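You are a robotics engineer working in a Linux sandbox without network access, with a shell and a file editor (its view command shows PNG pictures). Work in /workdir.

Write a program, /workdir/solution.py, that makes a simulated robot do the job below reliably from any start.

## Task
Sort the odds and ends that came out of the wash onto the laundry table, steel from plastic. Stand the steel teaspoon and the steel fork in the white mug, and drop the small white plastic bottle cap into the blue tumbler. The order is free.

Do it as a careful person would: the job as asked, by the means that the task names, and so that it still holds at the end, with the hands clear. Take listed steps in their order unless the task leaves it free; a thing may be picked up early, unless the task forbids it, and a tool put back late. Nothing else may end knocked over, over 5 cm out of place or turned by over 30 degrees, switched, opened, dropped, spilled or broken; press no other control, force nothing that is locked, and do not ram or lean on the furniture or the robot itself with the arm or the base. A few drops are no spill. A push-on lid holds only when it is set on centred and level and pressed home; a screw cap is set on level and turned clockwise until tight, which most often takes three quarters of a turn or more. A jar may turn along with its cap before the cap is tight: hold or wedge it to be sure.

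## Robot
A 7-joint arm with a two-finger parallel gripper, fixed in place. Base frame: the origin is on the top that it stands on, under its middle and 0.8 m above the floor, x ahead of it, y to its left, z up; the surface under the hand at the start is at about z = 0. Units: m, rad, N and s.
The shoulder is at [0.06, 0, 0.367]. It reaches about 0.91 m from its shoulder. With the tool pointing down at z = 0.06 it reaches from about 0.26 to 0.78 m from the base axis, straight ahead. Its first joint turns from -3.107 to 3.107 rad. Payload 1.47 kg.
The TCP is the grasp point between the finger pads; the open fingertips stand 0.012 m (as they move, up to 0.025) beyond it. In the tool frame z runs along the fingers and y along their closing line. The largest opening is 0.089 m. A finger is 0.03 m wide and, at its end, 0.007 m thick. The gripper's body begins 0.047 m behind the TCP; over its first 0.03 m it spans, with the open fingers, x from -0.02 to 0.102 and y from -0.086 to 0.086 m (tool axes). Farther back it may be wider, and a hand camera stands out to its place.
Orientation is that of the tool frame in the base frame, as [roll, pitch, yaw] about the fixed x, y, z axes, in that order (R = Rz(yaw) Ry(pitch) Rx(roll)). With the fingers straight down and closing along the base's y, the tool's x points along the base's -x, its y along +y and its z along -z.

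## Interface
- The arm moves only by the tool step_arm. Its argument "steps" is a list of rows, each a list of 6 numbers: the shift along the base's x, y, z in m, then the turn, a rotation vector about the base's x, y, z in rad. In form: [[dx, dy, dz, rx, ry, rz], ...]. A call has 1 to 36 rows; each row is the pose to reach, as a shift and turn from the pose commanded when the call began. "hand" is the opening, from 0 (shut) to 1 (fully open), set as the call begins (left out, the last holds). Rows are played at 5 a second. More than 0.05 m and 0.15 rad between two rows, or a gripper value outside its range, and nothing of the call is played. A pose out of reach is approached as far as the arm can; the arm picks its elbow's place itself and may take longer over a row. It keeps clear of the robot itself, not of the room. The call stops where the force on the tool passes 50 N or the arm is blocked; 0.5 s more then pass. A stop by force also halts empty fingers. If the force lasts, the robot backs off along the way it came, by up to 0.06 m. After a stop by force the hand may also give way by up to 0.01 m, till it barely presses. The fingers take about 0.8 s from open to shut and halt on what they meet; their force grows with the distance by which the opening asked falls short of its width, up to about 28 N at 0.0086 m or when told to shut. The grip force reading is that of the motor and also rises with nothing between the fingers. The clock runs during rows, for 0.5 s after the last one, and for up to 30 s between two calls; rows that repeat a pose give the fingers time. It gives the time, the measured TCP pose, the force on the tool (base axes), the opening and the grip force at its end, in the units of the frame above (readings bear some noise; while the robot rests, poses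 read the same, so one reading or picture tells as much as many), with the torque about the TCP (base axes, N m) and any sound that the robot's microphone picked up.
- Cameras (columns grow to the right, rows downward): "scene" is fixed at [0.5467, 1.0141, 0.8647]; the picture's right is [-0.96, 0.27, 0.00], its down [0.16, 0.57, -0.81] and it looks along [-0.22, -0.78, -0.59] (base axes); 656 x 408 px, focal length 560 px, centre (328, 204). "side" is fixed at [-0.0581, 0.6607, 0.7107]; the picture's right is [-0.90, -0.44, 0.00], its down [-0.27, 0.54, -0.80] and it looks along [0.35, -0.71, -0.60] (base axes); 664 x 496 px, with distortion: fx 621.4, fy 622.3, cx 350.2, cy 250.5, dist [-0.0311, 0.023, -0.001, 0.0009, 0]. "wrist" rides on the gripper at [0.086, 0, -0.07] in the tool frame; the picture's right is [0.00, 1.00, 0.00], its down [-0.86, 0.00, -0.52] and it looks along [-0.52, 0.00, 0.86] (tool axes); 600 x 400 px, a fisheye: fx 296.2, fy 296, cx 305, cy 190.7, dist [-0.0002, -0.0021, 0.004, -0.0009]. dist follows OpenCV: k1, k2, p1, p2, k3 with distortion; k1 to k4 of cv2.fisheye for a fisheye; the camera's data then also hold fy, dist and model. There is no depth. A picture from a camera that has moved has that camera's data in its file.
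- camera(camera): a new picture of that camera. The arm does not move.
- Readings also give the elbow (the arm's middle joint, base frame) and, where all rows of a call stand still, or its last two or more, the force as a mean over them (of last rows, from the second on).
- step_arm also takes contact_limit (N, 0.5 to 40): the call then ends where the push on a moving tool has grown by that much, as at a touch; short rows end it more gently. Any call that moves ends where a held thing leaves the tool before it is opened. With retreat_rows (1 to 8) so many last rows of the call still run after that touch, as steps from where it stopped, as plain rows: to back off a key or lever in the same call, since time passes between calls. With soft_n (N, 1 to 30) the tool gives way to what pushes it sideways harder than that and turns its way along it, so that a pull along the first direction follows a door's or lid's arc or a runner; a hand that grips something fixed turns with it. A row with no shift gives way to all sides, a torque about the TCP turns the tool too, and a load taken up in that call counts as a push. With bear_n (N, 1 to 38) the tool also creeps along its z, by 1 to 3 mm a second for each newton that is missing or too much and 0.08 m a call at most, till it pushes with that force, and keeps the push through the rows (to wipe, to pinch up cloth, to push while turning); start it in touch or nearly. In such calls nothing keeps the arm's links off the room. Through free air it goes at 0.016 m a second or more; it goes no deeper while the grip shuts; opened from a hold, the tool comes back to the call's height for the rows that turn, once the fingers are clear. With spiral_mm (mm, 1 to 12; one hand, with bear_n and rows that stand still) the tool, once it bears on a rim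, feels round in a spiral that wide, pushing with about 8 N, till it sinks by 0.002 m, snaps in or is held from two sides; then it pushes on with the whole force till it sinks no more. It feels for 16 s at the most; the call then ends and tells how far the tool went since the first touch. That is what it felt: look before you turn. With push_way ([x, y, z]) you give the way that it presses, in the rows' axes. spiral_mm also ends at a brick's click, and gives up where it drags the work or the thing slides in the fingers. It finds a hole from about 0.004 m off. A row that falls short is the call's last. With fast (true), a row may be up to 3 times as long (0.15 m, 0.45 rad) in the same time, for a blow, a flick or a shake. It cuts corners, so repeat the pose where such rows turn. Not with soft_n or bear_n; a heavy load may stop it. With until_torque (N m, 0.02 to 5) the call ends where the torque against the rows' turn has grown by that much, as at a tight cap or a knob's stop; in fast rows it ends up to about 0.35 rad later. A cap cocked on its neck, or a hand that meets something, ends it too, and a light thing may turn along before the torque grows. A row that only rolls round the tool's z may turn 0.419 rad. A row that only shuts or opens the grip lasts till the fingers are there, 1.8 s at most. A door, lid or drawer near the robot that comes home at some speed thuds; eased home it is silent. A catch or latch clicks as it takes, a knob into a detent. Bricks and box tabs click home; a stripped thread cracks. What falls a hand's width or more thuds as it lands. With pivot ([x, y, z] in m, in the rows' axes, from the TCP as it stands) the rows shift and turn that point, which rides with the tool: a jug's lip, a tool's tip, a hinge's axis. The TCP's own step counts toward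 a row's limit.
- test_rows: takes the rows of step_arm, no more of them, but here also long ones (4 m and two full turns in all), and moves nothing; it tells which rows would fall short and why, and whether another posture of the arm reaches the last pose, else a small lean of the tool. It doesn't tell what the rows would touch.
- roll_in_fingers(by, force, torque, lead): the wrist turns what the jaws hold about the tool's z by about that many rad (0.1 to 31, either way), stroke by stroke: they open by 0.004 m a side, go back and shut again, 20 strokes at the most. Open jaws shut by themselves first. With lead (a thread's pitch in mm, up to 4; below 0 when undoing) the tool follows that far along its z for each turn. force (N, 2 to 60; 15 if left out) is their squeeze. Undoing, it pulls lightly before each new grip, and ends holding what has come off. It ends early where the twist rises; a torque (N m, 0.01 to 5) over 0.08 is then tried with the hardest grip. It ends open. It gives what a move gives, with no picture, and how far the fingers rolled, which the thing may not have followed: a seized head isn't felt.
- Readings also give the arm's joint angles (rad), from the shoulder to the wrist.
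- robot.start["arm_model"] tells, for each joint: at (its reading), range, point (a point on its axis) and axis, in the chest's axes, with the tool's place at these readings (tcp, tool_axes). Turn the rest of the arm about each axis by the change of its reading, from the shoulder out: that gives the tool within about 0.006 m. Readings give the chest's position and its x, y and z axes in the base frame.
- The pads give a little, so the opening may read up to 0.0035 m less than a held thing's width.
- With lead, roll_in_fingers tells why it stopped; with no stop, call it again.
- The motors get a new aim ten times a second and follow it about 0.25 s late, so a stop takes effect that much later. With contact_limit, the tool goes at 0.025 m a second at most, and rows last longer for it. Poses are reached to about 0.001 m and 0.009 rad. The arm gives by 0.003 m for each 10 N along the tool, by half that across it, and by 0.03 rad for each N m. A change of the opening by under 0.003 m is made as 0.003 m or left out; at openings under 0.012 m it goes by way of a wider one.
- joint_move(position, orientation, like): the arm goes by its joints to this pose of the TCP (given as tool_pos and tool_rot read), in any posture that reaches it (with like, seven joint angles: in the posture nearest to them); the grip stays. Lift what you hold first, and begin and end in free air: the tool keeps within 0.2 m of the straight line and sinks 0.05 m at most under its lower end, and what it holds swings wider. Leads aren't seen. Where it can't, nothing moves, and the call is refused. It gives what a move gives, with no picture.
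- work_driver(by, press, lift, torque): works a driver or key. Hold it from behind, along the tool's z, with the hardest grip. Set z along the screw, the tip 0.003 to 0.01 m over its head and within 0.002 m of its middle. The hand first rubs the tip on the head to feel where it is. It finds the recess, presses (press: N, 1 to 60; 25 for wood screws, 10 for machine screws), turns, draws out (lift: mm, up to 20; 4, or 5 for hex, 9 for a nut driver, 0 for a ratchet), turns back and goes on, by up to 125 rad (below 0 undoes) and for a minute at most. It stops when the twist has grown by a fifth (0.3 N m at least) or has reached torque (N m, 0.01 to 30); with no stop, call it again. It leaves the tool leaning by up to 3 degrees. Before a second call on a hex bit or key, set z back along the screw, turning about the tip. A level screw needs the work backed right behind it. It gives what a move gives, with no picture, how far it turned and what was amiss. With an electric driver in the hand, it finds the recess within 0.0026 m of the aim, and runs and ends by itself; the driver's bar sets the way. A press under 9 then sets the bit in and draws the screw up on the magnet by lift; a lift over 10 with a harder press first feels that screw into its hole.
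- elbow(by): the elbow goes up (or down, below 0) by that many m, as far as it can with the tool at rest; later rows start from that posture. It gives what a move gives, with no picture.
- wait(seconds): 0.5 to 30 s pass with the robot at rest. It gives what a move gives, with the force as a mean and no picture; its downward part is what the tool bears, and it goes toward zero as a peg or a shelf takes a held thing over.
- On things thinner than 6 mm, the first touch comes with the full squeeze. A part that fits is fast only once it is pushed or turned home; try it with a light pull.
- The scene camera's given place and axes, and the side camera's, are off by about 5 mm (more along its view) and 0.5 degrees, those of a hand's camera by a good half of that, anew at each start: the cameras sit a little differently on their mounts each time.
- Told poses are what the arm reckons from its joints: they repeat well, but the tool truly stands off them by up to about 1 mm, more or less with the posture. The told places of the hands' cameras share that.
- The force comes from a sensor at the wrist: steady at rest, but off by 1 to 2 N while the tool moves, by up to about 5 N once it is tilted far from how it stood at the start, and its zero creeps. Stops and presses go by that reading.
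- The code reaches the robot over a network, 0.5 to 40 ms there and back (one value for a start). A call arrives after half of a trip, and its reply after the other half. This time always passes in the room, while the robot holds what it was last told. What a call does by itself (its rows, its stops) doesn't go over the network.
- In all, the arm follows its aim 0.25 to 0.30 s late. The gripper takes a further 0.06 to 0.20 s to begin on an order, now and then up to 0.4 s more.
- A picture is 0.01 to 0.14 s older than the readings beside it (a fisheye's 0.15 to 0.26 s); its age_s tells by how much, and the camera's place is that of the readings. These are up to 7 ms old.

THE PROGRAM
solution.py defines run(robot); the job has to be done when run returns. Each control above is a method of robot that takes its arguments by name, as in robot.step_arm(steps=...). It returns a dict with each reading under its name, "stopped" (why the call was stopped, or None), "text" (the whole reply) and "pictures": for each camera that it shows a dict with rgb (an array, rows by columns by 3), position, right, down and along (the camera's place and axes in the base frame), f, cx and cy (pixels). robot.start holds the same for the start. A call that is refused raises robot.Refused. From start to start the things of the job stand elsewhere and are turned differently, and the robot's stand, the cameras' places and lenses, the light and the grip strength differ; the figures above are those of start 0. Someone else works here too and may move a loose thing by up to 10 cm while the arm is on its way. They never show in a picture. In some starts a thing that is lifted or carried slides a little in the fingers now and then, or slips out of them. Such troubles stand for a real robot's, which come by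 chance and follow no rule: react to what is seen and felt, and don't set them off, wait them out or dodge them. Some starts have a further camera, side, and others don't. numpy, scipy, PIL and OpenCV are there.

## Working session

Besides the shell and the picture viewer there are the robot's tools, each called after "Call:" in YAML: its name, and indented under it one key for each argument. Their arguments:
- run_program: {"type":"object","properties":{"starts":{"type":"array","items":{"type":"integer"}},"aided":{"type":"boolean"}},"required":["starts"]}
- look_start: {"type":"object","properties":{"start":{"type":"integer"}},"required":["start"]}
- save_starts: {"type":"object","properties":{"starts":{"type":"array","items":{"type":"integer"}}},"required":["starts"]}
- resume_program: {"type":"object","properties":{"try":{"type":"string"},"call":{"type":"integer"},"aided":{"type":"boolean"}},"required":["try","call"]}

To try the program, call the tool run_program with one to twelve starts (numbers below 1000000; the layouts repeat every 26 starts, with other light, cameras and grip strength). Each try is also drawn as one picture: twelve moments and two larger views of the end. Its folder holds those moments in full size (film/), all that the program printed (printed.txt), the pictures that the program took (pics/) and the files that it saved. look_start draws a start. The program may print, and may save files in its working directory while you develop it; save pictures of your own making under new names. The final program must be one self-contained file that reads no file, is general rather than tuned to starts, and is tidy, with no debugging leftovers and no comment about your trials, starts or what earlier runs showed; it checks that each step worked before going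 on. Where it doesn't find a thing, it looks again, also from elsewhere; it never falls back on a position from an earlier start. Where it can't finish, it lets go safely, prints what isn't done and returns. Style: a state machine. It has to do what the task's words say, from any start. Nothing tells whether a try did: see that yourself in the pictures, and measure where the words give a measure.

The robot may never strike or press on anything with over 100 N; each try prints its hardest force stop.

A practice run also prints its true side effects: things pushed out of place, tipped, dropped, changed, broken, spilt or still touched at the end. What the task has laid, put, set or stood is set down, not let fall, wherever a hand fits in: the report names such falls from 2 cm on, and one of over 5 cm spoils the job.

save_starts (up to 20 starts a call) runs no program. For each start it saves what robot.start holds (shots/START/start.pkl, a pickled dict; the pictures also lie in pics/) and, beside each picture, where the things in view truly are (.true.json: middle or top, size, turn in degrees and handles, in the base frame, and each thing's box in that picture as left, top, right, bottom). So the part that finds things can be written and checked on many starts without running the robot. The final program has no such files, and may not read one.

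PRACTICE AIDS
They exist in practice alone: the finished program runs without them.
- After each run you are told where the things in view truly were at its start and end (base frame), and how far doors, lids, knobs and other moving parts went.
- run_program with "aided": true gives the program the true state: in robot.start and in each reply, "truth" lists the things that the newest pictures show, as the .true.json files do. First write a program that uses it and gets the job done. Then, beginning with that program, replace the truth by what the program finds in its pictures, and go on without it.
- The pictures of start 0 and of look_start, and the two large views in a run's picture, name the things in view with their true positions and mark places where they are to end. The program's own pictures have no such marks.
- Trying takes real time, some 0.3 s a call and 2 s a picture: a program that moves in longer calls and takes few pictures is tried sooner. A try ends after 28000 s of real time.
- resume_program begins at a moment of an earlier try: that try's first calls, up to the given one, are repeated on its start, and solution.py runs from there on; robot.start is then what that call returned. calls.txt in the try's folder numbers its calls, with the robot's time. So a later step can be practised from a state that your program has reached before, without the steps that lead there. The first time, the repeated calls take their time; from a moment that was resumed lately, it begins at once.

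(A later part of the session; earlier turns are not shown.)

```bash
cd /workdir; cat src/e_plans.py src/f_body.py
```

```text
# ---------------------------------------------------------------- ways to look, take and put
# A line is a row of tool poses that leads from free air to the work.

WRIST_CAMERA = np.array([0.086, 0.0, -0.07])     # its place in the tool's frame
WRIST_AIM = np.array([-0.37, 0.0, 0.93])         # a line of sight that passes well clear of the fingers
ACROSS = np.array([0.0, 1.0, 0.0])               # the jaws' closing line in the tool's frame
FINGER_HALF_WIDTH = 0.015
HOVER = 0.015                                    # the last stretch of a line is upright and this long


@dataclass
class Hold:
    """A thing in the hand: how it lies once the jaws have shut on it, the line that leads there, and its width."""
    thing: object
    line: list
    width: float

    def in_tool(self, points):
        return apply(np.linalg.inv(self.line[-1]), points)

    @property
    def spine(self):
        """The thing's upper and lower end, as it is to stand, in the tool's frame; the jaws have centred it."""
        if isinstance(self.thing, Utensil):
            ends = self.thing.spot([0, self.thing.length])
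        else:
            ends = np.array(self.thing.axis_ends(np.array(self.thing.at), self.thing.lying)[::-1])
        return self.in_tool(ends) * (1, 0, 1)

    @property
    def balls(self):
        top, bottom = self.spine
        if isinstance(self.thing, Utensil):
            line = np.linspace(top, bottom + 0.004 * unit(top - bottom), 12)
            head = np.vstack([line[-3:] + y * ACROSS for y in (-0.008, 0.008)])
            return np.c_[np.vstack([line, head]), np.full(18, 0.004)]
        rings = self.in_tool(self.thing.points())
        rings[:, 1] -= rings[:, 1].mean()
        return np.c_[rings[::2], np.full(len(rings) // 2, 0.001)]

    @property
    def cover(self):
        """Balls that hide all of it from a camera."""
        return np.c_[np.linspace(*self.spine, 12), np.full(12, self.width / 2 + 0.004)]

    @property
    def shank(self):
        """Points on the edges of the part of a utensil that enters the mug, as taken and as it may have sagged."""
        top, bottom = self.spine
        share = np.linspace(0, 0.1, 11)[:, None] / self.thing.length
        half = np.where(share < 0.3, 0.012, self.width / 2)
        sag = -UP @ self.line[-1][:3, :3] * 0.065 * self.thing.length * (1 - share)
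        return np.vstack([bottom + (top - bottom) * share + side * half * ACROSS + sagged * sag
                          for side in (-1, 0, 1) for sagged in (0, 1)])

    def pose_for(self, bottom_at, way, lean=0.0):
        """The tool's pose that has the thing's lower end at this place and leans it along way, off the wrist."""
        top, bottom = self.spine
        up, ahead = unit(top - bottom), heading(way)
        side = np.cross(UP, ahead) * np.sign(np.cross(up, UP)[1])
        R = tool_axes(UP * np.cos(lean) + ahead * np.sin(lean), side) @ tool_axes(up, ACROSS).T
        return pose(bottom_at - R @ bottom, R)

    def shifted(self, by):
        return Hold(replace(self.thing, at=tuple(self.thing.at + by[:2])), [shifted(T, by) for T in self.line], self.width)

    def set_down_at(self, T):
        """The thing as it lies, or stands, when the tool lets go of it at this pose."""
        top, bottom = apply(T, self.spine)
        moved = replace(self.thing, at=tuple((top + bottom)[:2] / 2), error=0.01, sightings=())
        if isinstance(moved, Utensil):
            return replace(moved, yaw=np.arctan2(*(bottom - top)[1::-1]))
        return replace(moved, lying=None)


def approach(T, opening, way=UP, load=None):
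    """The line that comes down along way from the travel height to the pose T."""
    rise = max(0.02, TRAVEL_HEIGHT + 0.004 - HOVER - lowest(T, opening, load))
    return [shifted(T, HOVER * UP + way / way[2] * rise * share) for share in (1, 0.7, 0.4, 0.2, 0)] + [T]


def pinch_pose(point, way, pitch, flip, opening):
    """The fingertips round this point on the table, pointing along way by pitch. flip: the camera is behind."""
    ahead = heading(way)
    R = tool_axes(ahead * np.sin(pitch) - UP * np.cos(pitch), heading(way + np.pi / 2) * (1 if flip else -1))
    corner = -FINGER_HALF_WIDTH * np.sign(R[2, 0]) if abs(pitch) > 0.05 else 0.0
    return pose(np.array([point[0], point[1], 0.0]) - R @ (corner, 0, finger_reach(opening)), R)


def holds_at(T, thing, width, opening, cost, room, name):
    """The holds, with their costs, that come to the pose T by a way along which the thing can also be lifted."""
    ways = [UP] if T[2, 2] < -0.98 else [UP, -T[:3, 2]]
    if stand_gap(thing.points() + 0.08 * UP).min() < 0.012:
        ways.append(UP + unit(T[:3, 3] * (1, 1, 0)))
    for extra, way in enumerate(ways):
        line = approach(T, opening, way)
        swept = thing.points() + np.array([p[:3, 3] - T[:3, 3] for p in line])[:, None]
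        gaps = room.gap(swept, (name,)).min(1)
        if gaps.min() >= min(gaps[-1], 0.006) - 0.001:
            yield Hold(thing, line, width), cost + 0.1 * extra


def utensil_holds(room, name, spots, skews, pitches):
    """Pinches across a utensil. With a skew the jaws turn it on the table as they shut."""
    utensil = room.things[name]
    before = room.gap(utensil.points(), (name,)).min()
    for from_end, skew in product(spots, np.radians(skews)):
        turned = utensil.turned(skew, from_end)
        halfway = utensil.turned(skew / 2, from_end)
        if room.gap(np.vstack([turned.points(), halfway.points()]), (name,)).min() < min(before, 0.004):
            continue
        for degrees, flip in product(pitches, (False, True)):
            T = pinch_pose(utensil.spot(from_end), turned.yaw, np.radians(degrees), flip, PINCH_OPENING)
            if degrees == 0:
                T = shifted(T, 0.006 * heading(turned.yaw))
            cost = 12 * abs(from_end - spots[0]) + 2.5 * abs(skew) + np.interp(degrees, (-50, 0, 50), (2.5, 0, 1.2))
            yield from holds_at(T, turned, utensil.handle[1], PINCH_OPENING, cost, room, name)


def handle_holds(room, name):
    """Holds near the handle's end, from which the utensil can be stood in the mug."""
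    spots = np.r_[0.012, np.arange(0.006, room.things[name].length - 0.095, 0.011)]
    return utensil_holds(room, name, spots, (0,), (-10, 0, 10, 20, 30, 40))


def shifting_holds(room, name):
    """Holds anywhere on the handle, good for laying the utensil where there is more room."""
    spots = np.arange(room.things[name].handle[0] - 0.02, 0.005, -0.016)
    return utensil_holds(room, name, spots, (0, 15, -15, 30, -30, 45, -45), (-45, -30, -15, 0, 15, 30, 45))


def cap_holds(room, name):
    cap = room.things[name]
    for way, degrees in product(np.radians(np.arange(0, 360, 15)), (0, 12, 24, 36, 48, 60, -12, -24, -36)):
        pitch = np.radians(degrees)
        T = pinch_pose(cap.at, way, pitch, False, 2 * cap.rim)
        T = shifted(T, 0.003 * UP + heading(way) * np.clip(-0.04 * pitch, -0.009, 0.009))
        yield from holds_at(T, cap, 2 * cap.rim, CAP_OPENING, 0.012 * abs(degrees), room, name)


def lying_holds(room, name):
    """Holds across a lying tumbler, near its mouth, with the fingers pointing toward its foot."""
    tumbler = room.things[name]
    foot, mouth = tumbler.axis_ends(np.array(tumbler.at), tumbler.lying)
    for degrees, flip, from_mouth in product((0, 15, 30, 45), (False, True), (0.032, 0.045)):
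        R = pinch_pose((0, 0), tumbler.lying + np.pi, np.radians(degrees), flip, MAX_OPENING)[:3, :3]
        T = pose(mouth + unit(foot - mouth) * from_mouth - R @ (0, 0, 0.005), R)
        if np.linalg.norm(T[:3, 3] - 0.047 * R[:, 2] - (mouth + tumbler.rim * UP)) > 0.012:
            width = 2 * np.interp(from_mouth - FINGER_HALF_WIDTH, (0, tumbler.height), (tumbler.rim, tumbler.foot))
            yield from holds_at(T, tumbler, width, MAX_OPENING, 0.015 * (45 - degrees), room, name)


def into_mug(hold, room, snags=()):
    """Lines, with their costs, that lower the held utensil into the mug, leaning as it will rest there.

    They keep off the mug's side, off what stands in it, and off the snags: points at which a try got stuck."""
    mug, load, shank = room.things["mug"], hold.balls, hold.shank
    floor, depth = np.r_[mug.at, MUG_FLOOR], mug.height - MUG_FLOOR
    ring = heading(np.arange(12) * np.pi / 6)
    spots = np.vstack([np.zeros(3), 0.011 * ring[::2], 0.021 * ring])
    for way, degrees in product(np.radians(np.arange(0, 360, 15)), (28, 20, 10)):
        lean, ahead = np.radians(degrees), heading(way)
        T = hold.pose_for(floor, way, lean)
        ways_up = depth * (UP + np.outer((0.2, 0.7), ahead) * np.tan(lean))
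        steps = spots[:, None, None] + ways_up[:, None] * np.linspace(0, 1, 6)[:, None]
        P = apply(T, shank) + steps[..., None, :]
        gaps = [post_gap(P, mug.at, mug.rim, mug.height, mug.rim - 0.004)]
        gaps += [other.gap(P) + np.maximum(0, 0.025 - P[..., 2]) for other in room.standing.values()]
        gaps += [np.linalg.norm(P - snag, axis=-1) - 0.008 for snag in snags]
        clear = np.minimum.reduce(gaps).min((2, 3))
        costs = 120 * np.maximum(0, 0.012 - clear) + 12 * np.linalg.norm(spots + 0.021 * ahead, axis=1)[:, None]
        spot, up = np.unravel_index(costs.argmin(), costs.shape)
        T, up = shifted(T, spots[spot]), ways_up[up]
        above = approach(shifted(T, up), hold.width, UP, load)[0]
        yield [above] + [shifted(T, up * share) for share in (1, 0.6, 0.2, 0)], costs.min() + 0.015 * (28 - degrees)


def over_tumbler(hold, room):
    """Lines that bring the held cap down to the tumbler's mouth."""
    tumbler, middle, load = room.things["tumbler"], hold.spine.mean(0), hold.balls
    for way, degrees in product(np.radians(np.arange(0, 360, 20)), (0, 15, 30, 45, -15)):
        R = pinch_pose((0, 0), way, np.radians(degrees), False, hold.width)[:3, :3]
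        T = pose(np.r_[tumbler.at, 0] - R @ middle, R)
        T = shifted(T, UP * (tumbler.height + 0.005 - lowest(T, CAP_OPENING, load)))
        yield approach(T, hold.width, UP, load)[::5], 0.012 * abs(degrees)


def upright_on_table(hold, room):
    """Lines that set the held tumbler on its foot, close to where its lower half lay."""
    load, tumbler = hold.balls, hold.thing
    middle = np.r_[tumbler.at - heading(tumbler.lying)[:2] * tumbler.height / 4, 0]
    ring = heading(tumbler.lying + np.arange(6) * np.pi / 3)
    for shift in np.vstack([np.zeros(3), 0.01 * ring, 0.03 * ring]):
        if room.on_table(middle + shift, tumbler.rim):
            for way in np.radians(np.arange(0, 360, 20)):
                yield approach(hold.pose_for(middle + shift, way), hold.width, UP, load), 70 * np.linalg.norm(shift)


def onto_free_place(hold, room):
    """Lines that lay the held thing on bare table, where the hand has room to take it again."""
    old, load, places = hold.thing, hold.balls, []
    for at, angle in product(search_places(room, old.at, 0.3, 0.03), np.radians(np.arange(-90, 91, 30))):
        new = old.moved(np.r_[at, 0.002], angle)
        points = new.points()
        if room.wood_gap(points).min() > 0.025 and room.gap(np.vstack([points, points + 0.08 * UP])).min() > 0.02:
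            space = room.gap(new.grip_spot + np.outer((0.08, 0.12, 0.33), UP)).min()
            cost = (30 * max(0, 0.13 - space) + 20 * max(0, 0.26 - np.linalg.norm(at - (0.06, 0)))
                    + 3 * np.linalg.norm(new.middle - old.middle) + 0.2 * abs(angle))
            places.append((cost, new, turn(UP, angle)))
    for cost, new, R in sorted(places, key=lambda place: place[0])[:300]:
        yield approach(pose(new.middle - R @ old.middle, R) @ hold.line[-1], hold.width, UP, load), cost


def viewpoints(room, points, distance, slants, load=None, skip=(), unlike=None):
    """Tool poses, as lines of one, from which the hand's camera has these points in plain sight.

    unlike: a view whose way up they should not share."""
    target = points.mean(0)
    for slant, way in product(np.radians(slants), np.radians(np.arange(0, 360, 30))):
        sight = -UP * np.cos(slant) - heading(way) * np.sin(slant)
        eye = target - distance * sight
        rays = points + (eye - points) * np.linspace(0.12, 0.9, 14)[:, None, None]
        hidden = (room.gap(rays, ("in mug", *skip)).min(0) < 0.004).mean()
        if (slant == 0 and way != 0) or hidden > 0.5:
            continue
        for roll, aside in product(np.radians(np.arange(0, 360, 30)), (0,) if load is None else (-0.4, 0.4)):
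            aim = unit(WRIST_AIM + aside * ACROSS)
            R = (tool_axes(sight, unit(np.cross(sight, heading(roll))))
                 @ tool_axes(aim, unit(np.cross(aim, (1, 0, 0)))).T)
            T = pose(eye - R @ WRIST_CAMERA, R)
            if lowest(T, PINCH_OPENING, load) > TRAVEL_HEIGHT:
                yield [T], (1.5 * slant + 0.4 * (1 + R[2, 2]) + 4 * hidden
                            + 10 * max(0, 0.2 - np.linalg.norm(T[:2, 3] - (0.06, 0)))
                            + (0 if unlike is None else 1 + R[:, 1] @ unlike.axes[0]))
# ---------------------------------------------------------------- moving

class Setback(Exception):
    """A step that did not go as planned."""


class Refusal(Setback):
    """A call that the robot did not carry out."""


class Body:
    """The robot's controls, with its newest readings."""

    def __init__(self, robot):
        self.robot, self.reading, self.arm = robot, robot.start, Arm(robot.start)

    @property
    def q(self):
        return np.array(self.reading["joint angles"])

    @property
    def tool(self):
        return pose(self.reading["tool_pos"], Rotation.from_euler("xyz", self.reading["tool_rot"]).as_matrix())

    @property
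    def width(self):
        return self.reading["grip_width"]

    @property
    def push(self):
        """The upward force on the tool."""
        return self.reading["contact_force"][2]

    def balls(self, load=None):
        """Balls that cover the arm, the hand and its load as they stand."""
        hand = hand_balls(self.width) if load is None else np.vstack([hand_balls(self.width), load])
        return np.vstack([np.c_[self.arm.link_balls(self.arm.frames(self.q))[0], LINK_BALLS[:, 4]],
                          np.c_[apply(self.tool, hand[:, :3]), hand[:, 3]]])

    def call(self, control, **arguments):
        """Works a control. Gives why it stopped short, or None."""
        try:
            self.reading = {**self.reading, **getattr(self.robot, control)(**arguments)}
        except self.robot.Refused as refusal:
            raise Refusal(f"{control} was refused: {refusal}") from None
        return self.reading["stopped"]

    def picture(self, camera):
        self.call("wait", seconds=0.5)
        self.call("camera", camera=camera)
        return self.reading["pictures"][camera]

    def grip(self, opening):
        self.call("step_arm", steps=[[0.0] * 6], hand=min(1.0, opening / MAX_OPENING))

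    def slide(self, goals, step=0.015, **options):
        """Straight through these tool poses, step metres a row. Gives why it stopped short, or None."""
        start = self.tool
        corners = [np.zeros(6)] + [np.r_[T[:3, 3] - start[:3, 3],
                                         Rotation.from_matrix(T[:3, :3] @ start[:3, :3].T).as_rotvec()] for T in goals]
        lengths = np.linalg.norm(np.diff(corners, axis=0) * (1, 1, 1, 0.3, 0.3, 0.3), axis=1)
        step = max(step, lengths.sum() / (36 - len(goals)))
        rows = [np.linspace(a, b, int(length / step) + 2)[1:] for a, b, length in zip(corners, corners[1:], lengths)]
        return self.call("step_arm", steps=np.vstack(rows).tolist(), **options)

    def move(self, goals, **options):
        """Like slide, for a move that has to arrive."""
        stopped = self.slide(goals, **options)
        if stopped or np.linalg.norm(self.tool[:3, 3] - goals[-1][:3, 3]) > 0.004:
            raise Setback(f"the hand did not arrive: {stopped or 'out of reach'}")

    def bear_down(self, free_push):
        """Lowers the hand in small steps till it rests lightly on what is under it."""
        for _ in range(14):
            stopped = self.call("step_arm", steps=[[0, 0, -0.0008, 0, 0, 0]] * 4)
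            if stopped or self.push - free_push > 2.5:
                return
        raise Setback("the fingers did not find the table")

    def swing(self, goal, longest=1.2):
        """By the joints straight to this posture, in pieces; a piece that is refused is tried in shorter ones."""
        for q in np.linspace(self.q, goal, int(np.abs(goal - self.q).max() / longest) + 2)[1:]:
            T = self.arm.tool_pose(q)[0]
            try:
                stopped = self.call("joint_move", position=T[:3, 3].tolist(), like=q.tolist(),
                                    orientation=Rotation.from_matrix(T[:3, :3]).as_euler("xyz").tolist())
            except Refusal:
                stopped = self.swing(q, longest / 3) if longest > 0.2 else self.slide([T])
            if stopped or np.linalg.norm(self.tool[:3, 3] - T[:3, 3]) > 0.01:
                raise Setback(f"the arm did not arrive: {stopped or 'out of reach'}")
```

```bash
cd /workdir; cat src/g_job.py
```

```text
# ---------------------------------------------------------------- the job

class State(Enum):
    START = auto()        # make out the table and get an overview
    CHOOSE = auto()       # pick the next thing to work on
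    SEARCH = auto()       # look for whatever has no known place
    AIM = auto()          # look into the mug or tumbler that the thing is meant for
    INSPECT = auto()      # look at the thing from close by
    APPROACH = auto()     # bring the hand over it
    GRASP = auto()        # go down, shut the jaws and lift
    CARRY = auto()        # bring it over its vessel
    DELIVER = auto()      # put it in there
    VERIFY = auto()       # see that it is in
    SET_DOWN = auto()     # stand it up, or lay it where it can be taken better
    RECOVER = auto()      # come back to free air after a setback
    LET_GO = auto()       # lower it where it is and let go
    REVIEW = auto()       # take the hand away and look over the whole table


MAX_TRIES = 10            # for each thing
MAX_MISHAPS = 7           # within one try
MAX_STEPS = 400
# Places to search, as (u, distance from the wall), with the slants from which to look.
SEARCH_PLACES = ((0.27, 0.36, (0, 15)), (0.12, 0.13, (0, 15, 30)), (0.45, 0.15, (0, 15, 30)), (0.13, 0.3, (45,)),
                 (0.18, 0.45, (35, 50)), (0.52, 0.35, (0, 15)), (0.0, 0.15, (30, 45)))


class Job:
    """The state machine. Each state is the method of its name, and gives the next state."""

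    def __init__(self, robot):
        self.body = Body(robot)
        self.start_pictures = robot.start["pictures"]
        self.room = self.eyes = self.planner = None
        self.name = None              # the thing in work
        self.hold = None              # how it is, or is about to be, held
        self.holding = False
        self.shifting = False         # whether it has to be set down again first
        self.unchecked = False        # whether it has left the hand and may be in its vessel
        self.line = None              # the poses that lead into its vessel
        self.way_out = []             # the poses that lead from the work back to free air
        self.last_places = {}         # where each thing was when it was last seen or felt
        self.before = {}              # for each thing, its vessel without it: view, vessel and the arm's posture
        self.snags = []
        self.placed = set()
        self.tries, self.mishaps = Counter(), 0

    def run(self):
        state = State.START
        for step in range(MAX_STEPS + 1):
            if step == MAX_STEPS or self.mishaps > MAX_MISHAPS:
                break
            try:
                state = getattr(self, state.name.lower())()
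            except Setback as setback:
                print(f"{self.name or 'table'}, {state.name.lower()}: {setback}")
                self.mishaps += 1
                state = State.RECOVER
            if state is None:
                break
        if self.holding:
            with suppress(Setback):
                self.let_go()
        for name, vessel in GOALS.items():
            print(f"The {name} is in the {vessel}." if name in self.placed
                  else f"Not done: the {name} was not seen to be in the {vessel}.")

    # ---- looking

    @property
    def load(self):
        return self.hold.balls if self.holding else None

    @property
    def off_table(self):
        """The things that are not to be looked for on the table."""
        return self.placed | {self.name} if self.holding else self.placed

    def look(self, camera="wrist"):
        picture = self.body.picture(camera)
        return self.eyes.prepare(View(picture, self.body.balls(self.hold.cover if self.holding else None)))

    def watch(self, points, distance, slants, skip=(), unlike=None):
        """Brings the hand's camera before these points and looks. Gives the names of what it sees."""
        for extra in (0, 0.06, -0.04, 0.12):
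            if self.reach(viewpoints(self.room, np.atleast_2d(points), distance + extra, slants, self.load, skip, unlike)):
                return self.eyes.observe(self.look(), self.off_table)
        return set()

    def close_look(self, name, distance):
        """Looks at a thing from close by, from elsewhere if need be, so that its place is known well."""
        unlike = None
        for slants in ((0, 10, 20, 35, 50), (15, 30, 45), (0, 20, 40)):
            thing = self.room.things.get(name)
            if thing is None:
                break
            self.last_places[name] = thing.middle
            points = thing.points()[:12] if isinstance(thing, Utensil) else (thing.points()[::4] + thing.middle) / 2
            if name not in self.watch(points, distance, slants, (name,), unlike):
                unlike = self.eyes.views[-1]
            elif np.linalg.norm(self.room.things[name].middle - thing.middle) < 0.025:
                return
        self.room.things.pop(name, None)
        raise Setback(f"the {name} is not where it was")

    # ---- moving

    def options(self, candidates, opening, load, skip=(), near=None):
        """The candidates, each a line or a hold with its cost, that the arm can run; each with postures and cost."""
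        candidates = list(candidates)
        lines = [plan.line if isinstance(plan, Hold) else plan for plan, _ in candidates]
        for i, postures, cost in self.planner.options(lines, [cost for _, cost in candidates],
                                                      self.body.q if near is None else near, opening, load, skip):
            yield candidates[i][0], postures, cost

    def travel(self, posture, carefully=False):
        """Goes through free air to this posture, if there is a way. carefully: only low and over the open table."""
        landing = partial(self.room.landing_gap, skip=(GOALS.get(self.name),)) if carefully else None
        route = self.planner.route(self.body.q, posture, self.body.width, self.load, landing, 16 if carefully else 60)
        if route is None:
            return False
        for waypoint in route:
            self.body.swing(waypoint, 0.5 if self.holding else 1.2)
            self.check_grip()
        return True

    def reach(self, candidates, opening=None, skip=()):
        """Goes to the beginning of the best of these lines, and gives it; None if there is none."""
        best = list(islice(self.options(candidates, opening or self.body.width, self.load, skip), 4))
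        for carefully in (True, False) if self.holding else (False,):
            for line, postures, cost in best:
                if (not carefully or cost < best[0][2] + 0.4) and self.travel(postures[0], carefully):
                    return line
        return None

    @property
    def squeeze(self):
        """The opening to ask for: shut on steel, a little under its width on thin plastic."""
        return 0.0 if isinstance(self.hold.thing, Utensil) else self.hold.width - 0.006

    @property
    def opening(self):
        """The opening with which the fingers go round the thing in work."""
        return {"cap": CAP_OPENING, "tumbler": MAX_OPENING}.get(self.name, PINCH_OPENING)

    @property
    def jaws_empty(self):
        return self.body.width < self.squeeze + 0.001

    def check_grip(self):
        if self.holding:
            if self.jaws_empty:
                raise Setback("it slipped out of the fingers")
            self.last_places[self.name] = apply(self.body.tool, self.hold.spine.mean(0)) * (1, 1, 0)

    def descend(self, line, slow, beyond):
        """Runs the line till it touches something, slowly at the end and beyond. Gives how far it stayed above the end."""
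        self.way_out = line[-2::-1]
        end, way = line[-1], unit(line[-1][:3, 3] - line[-2][:3, 3])
        if not self.body.slide(line[:-1] + [shifted(end, -way * slow)], contact_limit=3.5):
            self.body.slide([shifted(end, way * beyond)], step=0.0015, contact_limit=2.5)
        self.check_grip()
        return self.body.tool[2, 3] - end[2, 3]

    def rise(self):
        """Back along the line to free air."""
        ahead, self.way_out = [T for T in self.way_out if T[2, 3] > self.body.tool[2, 3] + 0.001], []
        if ahead:
            self.body.move(ahead)

    def release(self):
        self.body.grip(self.opening)
        self.holding = False
        self.body.call("wait", seconds=0.5)
        self.rise()

    # ---- the states

    def start(self):
        views = [View(picture, self.body.balls()) for picture in self.start_pictures.values()]
        for _ in range(3):
            angle, distance, votes = find_wall(views)
            if votes > 8:
                break
            self.body.swing(self.body.q - np.eye(7)[6] * np.copysign(2.0, self.body.q[6]))
            views.append(View(self.body.picture("wrist"), self.body.balls()))
        else:
            raise Setback("the table cannot be made out")
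        self.room = Room(angle, distance)
        self.eyes, self.planner = Eyes(self.room), Planner(self.body.arm, self.room)
        self.room.tray = find_tray([self.eyes.prepare(view) for view in views], self.room)
        for view in sorted(views, key=lambda view: not view.fisheye):
            self.eyes.observe(view)
        for u in (0.28, 0.2):
            self.watch(self.room.to_base(u, self.room.wall - 0.22), 0.36, (0, 15), unlike=self.eyes.views[-1])
        return State.CHOOSE

    def choose(self):
        todo = [name for name in GOALS if name not in self.placed and self.tries[name] < MAX_TRIES]
        if not todo:
            return State.REVIEW
        self.name = min(todo, key=lambda name: self.tries[name] // 4)
        self.planner.whim = 0.25 * min(4, max(0, self.tries[self.name] - 1))
        self.tries[self.name] += 1
        self.mishaps, self.snags, self.unchecked = 0, [], False
        return State.SEARCH

    def search(self):
        things, room = self.room.things, self.room

        def missing():
            return [name for name in SHAPES if name not in self.off_table and self.tries[name] <= MAX_TRIES
                    and (name not in things or not things[name].sightings)]

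        hints = [things[name].middle if name in things else self.last_places.get(name) for name in missing()]
        places = [(hint, (0, 15, 30, 45)) for hint in hints if hint is not None]
        places += [(room.to_base(u, room.wall - from_wall), slants) for u, from_wall, slants in SEARCH_PLACES]
        for place, slants in places:
            if not missing():
                break
            self.watch(place, 0.33, slants, SHAPES.keys() - VESSELS)
            for camera in self.start_pictures:
                if camera != "wrist" and any(name not in things for name in missing()):
                    self.eyes.observe(self.look(camera), self.off_table)
        if GOALS[self.name] not in things:
            raise Setback(f"the {GOALS[self.name]} is nowhere to be seen")
        if self.holding or self.name in things:
            return State.AIM
        if self.name in self.before:
            return State.VERIFY
        raise Setback("it is nowhere to be seen")

    def aim(self):
        name = GOALS[self.name]
        self.close_look(name, 0.29)
        vessel = self.room.things[name]
        if vessel.lying is not None:
            if self.holding:
                return State.SET_DOWN
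            self.name = name
            return State.APPROACH
        self.before[self.name] = self.eyes.views[-1], vessel, self.body.q
        return State.CARRY if self.holding else State.INSPECT

    def inspect(self):
        self.close_look(self.name, 0.25)
        return State.APPROACH

    def holds(self):
        """The ways to take the thing in work, best first, with their postures and whether they only shift it."""
        name, room, opening = self.name, self.room, self.opening
        if isinstance(SHAPES[name], Round):
            candidates = cap_holds(room, name) if name == "cap" else lying_holds(room, name)
            for hold, postures, _ in islice(self.options(candidates, opening, None, (name,)), 4):
                yield hold, postures, name == "tumbler"
            return
        whole = []
        for hold, postures, cost in islice(self.options(handle_holds(room, name), opening, None, (name,)), 12):
            if len(whole) < 5:
                ways_in = self.options(into_mug(hold, room), opening, hold.balls, (name, "in mug"), postures[0])
                whole += [(cost + more, hold, postures) for _, _, more in islice(ways_in, 1)]
        for _, hold, postures in sorted(whole, key=lambda plan: plan[0]):
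            yield hold, postures, False
        for hold, postures, _ in islice(self.options(shifting_holds(room, name), opening, None, (name,)), 4):
            yield hold, postures, True

    def approach(self):
        if not all(name in self.room.things for name in (self.name, GOALS.get(self.name, self.name))):
            raise Setback("its vessel is not where it was")
        self.body.grip(self.opening)
        for self.hold, postures, self.shifting in self.holds():
            if self.travel(postures[0]):
                break
        else:
            raise Setback("the hand has no way to it")
        old = self.room.things[self.name]
        self.eyes.observe(self.look(), self.placed)
        new = self.room.things.get(self.name)
        if new is None or has_moved(old, new):
            raise Setback("it has been moved")
        self.hold = self.hold.shifted(new.middle - old.middle)
        if self.planner.hand_gap(np.array(self.hold.line), self.opening, None, (self.name,)).min() < -0.003:
            raise Setback("the way to it is not clear")
        return State.GRASP

    def grasp(self):
        line, free_push, flat = self.hold.line, self.body.push, isinstance(self.hold.thing, Utensil)
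        self.room.things[self.name] = replace(self.room.things[self.name], error=0.01, sightings=())
        if self.descend(line, 0.007, -0.001 if flat else 0.0) > 0.012:
            raise Setback("something is in the way")
        if flat:
            self.body.bear_down(free_push)
        self.body.grip(self.squeeze)
        if self.jaws_empty or self.body.width > self.hold.width + 0.004:
            raise Setback(f"the jaws shut to {self.body.width:.4f} m, not to {self.hold.width:.4f} m")
        self.holding = True
        del self.room.things[self.name]
        self.rise()
        self.check_grip()
        return State.SET_DOWN if self.shifting else State.CARRY

    def carry(self):
        vessel = GOALS[self.name]
        if vessel not in self.room.things:
            return State.SEARCH
        lines = over_tumbler(self.hold, self.room) if self.name == "cap" else into_mug(self.hold, self.room, self.snags)
        self.line = self.reach(lines, self.opening, ("in " + vessel,))
        if not self.line:
            raise Setback(f"the hand has no way to the {vessel}")
        if not all(self.eyes.still_there(self.look(camera), vessel) for camera in self.start_pictures):
            return State.SEARCH
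        return State.DELIVER

    def deliver(self):
        self.check_grip()
        short = self.descend(self.line, 0.015, 0.0 if self.name == "cap" else 0.006)
        top, bottom = apply(self.body.tool, self.hold.spine)
        if short > (0.008 if self.name == "cap" else 0.025):
            self.snags.append(bottom)
            raise Setback(f"it got stuck on its way into the {GOALS[self.name]}")
        if self.name != "cap":
            self.room.standing[self.name] = Standing(bottom, top)
        self.unchecked = True
        self.release()
        return State.VERIFY

    def verify(self):
        name, vessel, self.unchecked = self.name, GOALS[self.name], False
        earlier_view, earlier_vessel, posture = self.before[name]
        if not self.travel(posture):
            raise Setback(f"the hand has no way to look into the {vessel}")
        self.room.standing.pop(name, None)
        view = self.look()
        seen = self.eyes.observe(view, self.placed | {name})
        if vessel not in seen and vessel not in self.room.things:
            raise Setback(f"the {vessel} is not where it was")
        change = Change(view, self.room.things[vessel], earlier_view, earlier_vessel)
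        if name == "cap":
            inside = floor_covered(change) > 0.12
        else:
            standing, score = find_standing(change, SHAPES[name])
            inside = score > 0.45
            if inside:
                self.room.standing[name] = standing
        if not inside:
            raise Setback(f"it is not to be seen in the {vessel}")
        self.room.things.pop(name, None)
        self.placed.add(name)
        return State.CHOOSE

    def set_down(self):
        lines = (upright_on_table if self.name == "tumbler" else onto_free_place)(self.hold, self.room)
        line = self.reach(lines, self.opening)
        if not line:
            raise Setback("there is no free place for it")
        if self.descend(line, 0.015, 0.008) > 0.025:
            raise Setback("something is in the way")
        self.room.things[self.name] = self.hold.set_down_at(self.body.tool)
        self.release()
        return State.CHOOSE

    def recover(self):
        if self.room is None:
            return None
        if self.holding and self.jaws_empty:
            self.holding, self.unchecked = False, True
        elif self.way_out and not self.holding:
            self.body.grip(self.opening)
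        self.rise()
        if self.holding:
            if self.mishaps > 4:
                return State.LET_GO
            return State.SET_DOWN if self.shifting or self.mishaps > 2 else State.CARRY
        vessel = self.room.things.get(GOALS.get(self.name))
        if self.unchecked and vessel and np.linalg.norm(self.body.tool[:2, 3] - vessel.at) < 0.15:
            return State.VERIFY
        return State.CHOOSE

    def let_go(self):
        T = self.body.tool
        self.descend([T, shifted(T, -UP * lowest(T, self.opening, self.load))], 0.015, 0.004)
        self.release()
        return State.CHOOSE

    def review(self):
        self.watch(self.room.to_base(0.26, self.room.wall - 0.25), 0.42, (0, 15, 30))
        strays = self.eyes.observe(self.look()) & self.placed
        for name in strays:
            self.placed.remove(name)
            self.room.standing.pop(name, None)
        return State.CHOOSE if any(self.tries[name] < MAX_TRIES for name in strays) else None


def run(robot):
    Job(robot).run()
```

```bash
cd /workdir; cat src/c_things.py src/dd_eyes.py
```

```text
# ---------------------------------------------------------------- the things

@dataclass(frozen=True)
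class Round:
    """A mug, tumbler or cap. at: its middle over the table; lying: None, or the way from its foot to its mouth."""
    colour: str
    foot: float
    rim: float
    height: float
    at: tuple = (0.0, 0.0)
    lying: float = None
    ears: tuple = ()          # the ways in which a handle may stand out
    score: float = 0.0
    error: float = 0.0        # how far off its place may be
    sightings: tuple = ()

    @property
    def is_vessel(self):
        return self.height > 0.05

    def axis_ends(self, at, lying):
        at = np.concatenate([at, np.zeros_like(at[..., :1])], -1)
        if lying is None:
            return at, at + self.height * UP
        half = heading(lying) * self.height / 2
        return at - half + self.foot * UP, at + half + self.rim * UP

    def rings(self, at, lying, count=24):
        """Points round the foot and the rim, for many places at once."""
        foot, mouth = self.axis_ends(at, lying)
        first = heading(np.zeros(len(at)) if lying is None else lying + np.pi / 2)
        second = np.cross(unit(mouth - foot), first)
        angle = np.linspace(0, 2 * np.pi, count, endpoint=False)[:, None]
        ring = first[:, None] * np.cos(angle) + second[:, None] * np.sin(angle)
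        return np.concatenate([foot[:, None] + self.foot * ring, mouth[:, None] + self.rim * ring], 1)

    def points(self):
        return self.rings(np.array([self.at]), None if self.lying is None else np.array([self.lying]))[0]

    @property
    def middle(self):
        return self.points().mean(0)

    @property
    def grip_spot(self):
        return np.r_[self.at, 0]

    @property
    def landmark(self):
        """The point of it that a view pins down best."""
        return np.r_[self.at, 0.8 * self.height if self.lying is None else self.rim]

    def moved(self, grip_spot, angle):
        return replace(self, at=tuple(grip_spot[:2]))

    def gap(self, P, hollow=False):
        if self.lying is not None:
            return rod_gap(P, *self.axis_ends(np.array(self.at), self.lying), self.rim)
        gap = post_gap(P, self.at, self.rim, self.height, self.rim - 0.004 if hollow else None)
        if len(self.ears):
            ears = self.at + 0.057 * heading(np.array(self.ears))[:, :2]
            gap = np.minimum(gap, post_gap(P[..., None, :], ears.T, 0.014, self.height - 0.008).min(-1))
        return gap


@dataclass(frozen=True)
class Utensil:
    """A flat fork or spoon. at: its middle; yaw: the way from its handle to its head."""
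    length: float
    handle: tuple             # its length, its width at the end and at the neck
    tines: bool
    at: tuple = (0.0, 0.0)
    yaw: float = 0.0
    score: float = 0.0
    error: float = 0.0
    sightings: tuple = ()
    is_vessel = False

    def width(self, from_end):
        return np.interp(from_end, [0, self.handle[0]], self.handle[1:])

    def covers(self, along, across):
        """Whether the points, given from its middle, lie on it."""
        s, across = along + self.length / 2, np.abs(across)
        head = (s - self.handle[0]) / (self.length - self.handle[0])
        if self.tines:
            on_head = (head >= 0) & (head <= 1) & (across < 0.012) & ((head < 0.39) | ((across - 0.002) % 0.007 < 0.003))
        else:
            on_head = np.hypot(2 * head - 1, across / 0.0125) < 1
        return on_head | ((s > 0) & (head < 0.05) & (across < self.width(s) / 2))

    def spot(self, from_end):
        """The point on its middle line this far from the handle's end."""
        return np.r_[self.at, 0.002] + np.multiply.outer(np.asarray(from_end) - self.length / 2, heading(self.yaw))

    @property
    def grip_spot(self):
        return self.spot(0.01)

    def turned(self, angle, from_end):
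        """The same utensil, turned about this spot."""
        at = self.spot(from_end) + (self.length / 2 - from_end) * heading(self.yaw + angle)
        return replace(self, at=tuple(at[:2]), yaw=self.yaw + angle)

    def moved(self, grip_spot, angle):
        return replace(self, at=tuple((self.middle + grip_spot - self.grip_spot)[:2])).turned(angle, 0.01)

    def points(self):
        side = heading(self.yaw + np.pi / 2) * 0.012
        line = self.spot(np.linspace(0, self.length, 6))
        return np.vstack([line - side, line + side])

    @property
    def middle(self):
        return self.spot(self.length / 2)

    landmark = middle

    def gap(self, P, hollow=False):
        sunk = -0.006 * UP
        return np.minimum(rod_gap(P, self.spot(0.005) + sunk, self.spot(self.handle[0]) + sunk, 0.009),
                          rod_gap(P, self.spot(self.handle[0] + 0.008) + sunk, self.spot(self.length - 0.008) + sunk, 0.014))


@dataclass(frozen=True)
class Standing:
    """A utensil that stands in the mug, from the tip of its head to the end of its handle."""
    foot: np.ndarray
    top: np.ndarray

    def at_height(self, z):
        return self.foot + (self.top - self.foot) * (z - self.foot[2]) / (self.top - self.foot)[2]

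    def points(self):
        return (np.array([self.foot, self.top])[:, None] + 0.01 * heading(np.arange(4) * np.pi / 2)).reshape(-1, 3)

    def handle_gap(self, P):
        """Distance from the part that stands out of the mug."""
        return rod_gap(P, self.at_height(0.08), self.top, 0.007)

    def gap(self, P):
        return np.minimum(rod_gap(P, self.foot, self.top, 0.005), rod_gap(P, self.foot, self.at_height(0.035), 0.009))


def has_moved(old, new):
    return np.linalg.norm(new.points() - old.points(), axis=1).mean() > old.error + new.error + 0.003


def merged(old, new):
    """What is known of a thing after a new look at it."""
    if old is None or has_moved(old, new):
        return new
    best = replace(new if new.error < 1.3 * old.error else old, sightings=old.sightings + new.sightings)
    if isinstance(best, Round):
        return replace(best, ears=tuple(way for way in new.ears if way in old.ears) or new.ears)
    return best


SHAPES = {
    "tumbler": Round("blue", 0.028, 0.0375, 0.105),
    "mug": Round("white", 0.039, 0.041, 0.085),
    "cap": Round("white", 0.017, 0.017, 0.016),
    "fork": Utensil(0.185, (0.1285, 0.017, 0.006), True),
    "teaspoon": Utensil(0.13, (0.09, 0.012, 0.0045), False),
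}
# ---------------------------------------------------------------- keeping track

@dataclass(frozen=True, eq=False)
class Sighting:
    """A line of sight of the hand's camera, in its own axes, to a point of known height."""
    position: np.ndarray
    axes: np.ndarray
    ray: np.ndarray
    height: float
    error: float


def meeting_point(sightings, offset):
    """Where the sightings agree if the camera sits off its mount by offset, and how far each misses that."""
    position, axes, ray, height, error = (np.array(x) for x in zip(*(vars(s).values() for s in sightings)))
    origin = position + offset[:3] @ axes
    way = np.einsum("ni,nij->nj", ray + np.cross(offset[3:], ray), axes)
    P = (origin + way * ((height - origin[:, 2]) / way[:, 2])[:, None])[:, :2]
    middle = np.average(P, 0, error ** -2)
    return middle, (P - middle) / error[:, None]


class Eyes:
    """Keeps what is known of the room up to date, and learns on the way how the hand's camera sits on its mount."""

    def __init__(self, room):
        self.room = room
        self.views = []           # the newest ones from the hand
        self.tracks = {}          # the sightings of one thing at one place, under the first of them
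        self.offset = np.zeros(6)

    def prepare(self, view):
        if view.fisheye:
            view.remount(self.offset)
        return view.balance(self.room)

    def observe(self, view, ignore=()):
        """Takes in a view. Gives the names of the things that it shows."""
        things, seen, others = self.room.things, set(), list(self.room.standing.values())
        for name in (name for name in SHAPES if name not in ignore):
            old, new = things.get(name), None
            if view.fisheye or not (old and old.sightings):
                new = self.find_again(view, name, others) if old else find(view, self.room, name, others)
            if new:
                seen.add(name)
                things[name] = merged(old, self.sighted(view, new) if view.fisheye else new)
            if name in things:
                others.append(new or old)
        if view.fisheye:
            self.views = self.views[-11:] + [view]
            self.calibrate()
        self.room.add_wood(lambda P: sample(view.maps["wood"] * view.open, view.project(P)) > 0.9)
        return seen

    def find_again(self, view, name, others):
        """Looks for a thing where it was, then elsewhere. Forgets it if its place is plainly empty."""
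        old = self.room.things[name]
        new = find(view, self.room, name, others, old.at, 0.015 + 2 * old.error)
        if not new and view.error_at(old.middle) < 0.006 and view.share_seen(old, others) > 0.85:
            new = find(view, self.room, name, others)
            if not new and (isinstance(old, Utensil) or self.lacks_colour(view, old)):
                del self.room.things[name]
        elif new and old.sightings and view.share_seen(new, others) < 0.8:
            return None
        return new

    @staticmethod
    def lacks_colour(view, thing):
        share, seen = view.share_of(thing.colour, (thing.points() + thing.middle) / 2)
        return seen > 0.8 and share < 0.3

    def still_there(self, view, name):
        """False if the view shows that this vessel has been moved; its place is then brought up to date."""
        old = self.room.things[name]
        new = find(view, self.room, name, list(self.room.standing.values()))
        if new and view.share_seen(new) > 0.7 and np.linalg.norm(new.middle - old.middle) > 0.012 + 2 * new.error:
            self.room.things[name] = new
            return False
        if not new and self.lacks_colour(view, old):
            del self.room.things[name]
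            return False
        return True

    @staticmethod
    def sighted(view, thing):
        error = thing.error * (0.5 if thing.is_vessel else 0.25)
        ray = (thing.landmark - view.position) @ view.axes.T
        return replace(thing, sightings=(Sighting(*view.told, ray, thing.landmark[2], error),))

    def calibrate(self):
        """Finds the offset at which all sightings agree best, and sets the room right by it."""
        room, tracked = self.room, {name: thing for name, thing in self.room.things.items() if thing.sightings}
        self.tracks.update({thing.sightings[0]: thing.sightings for thing in tracked.values()})

        def misses(offset):
            return np.concatenate([offset / MOUNT_SPREAD] + [meeting_point(track, offset)[1].ravel()
                                                             for track in self.tracks.values()])

        self.offset = least_squares(misses, self.offset, x_scale=MOUNT_SPREAD, loss="soft_l1").x
        for view in self.views:
            view.remount(self.offset)
        for name, thing in tracked.items():
            room.things[name] = replace(thing, at=tuple(meeting_point(thing.sightings[-6:], self.offset)[0]))
        angle, distance, votes = find_wall(self.views, (room.angle, room.wall))
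        if votes > 60:
            room.set_wall(angle, distance)
        if room.tray is not None:
            room.tray = fit_tray(self.views, room)
```

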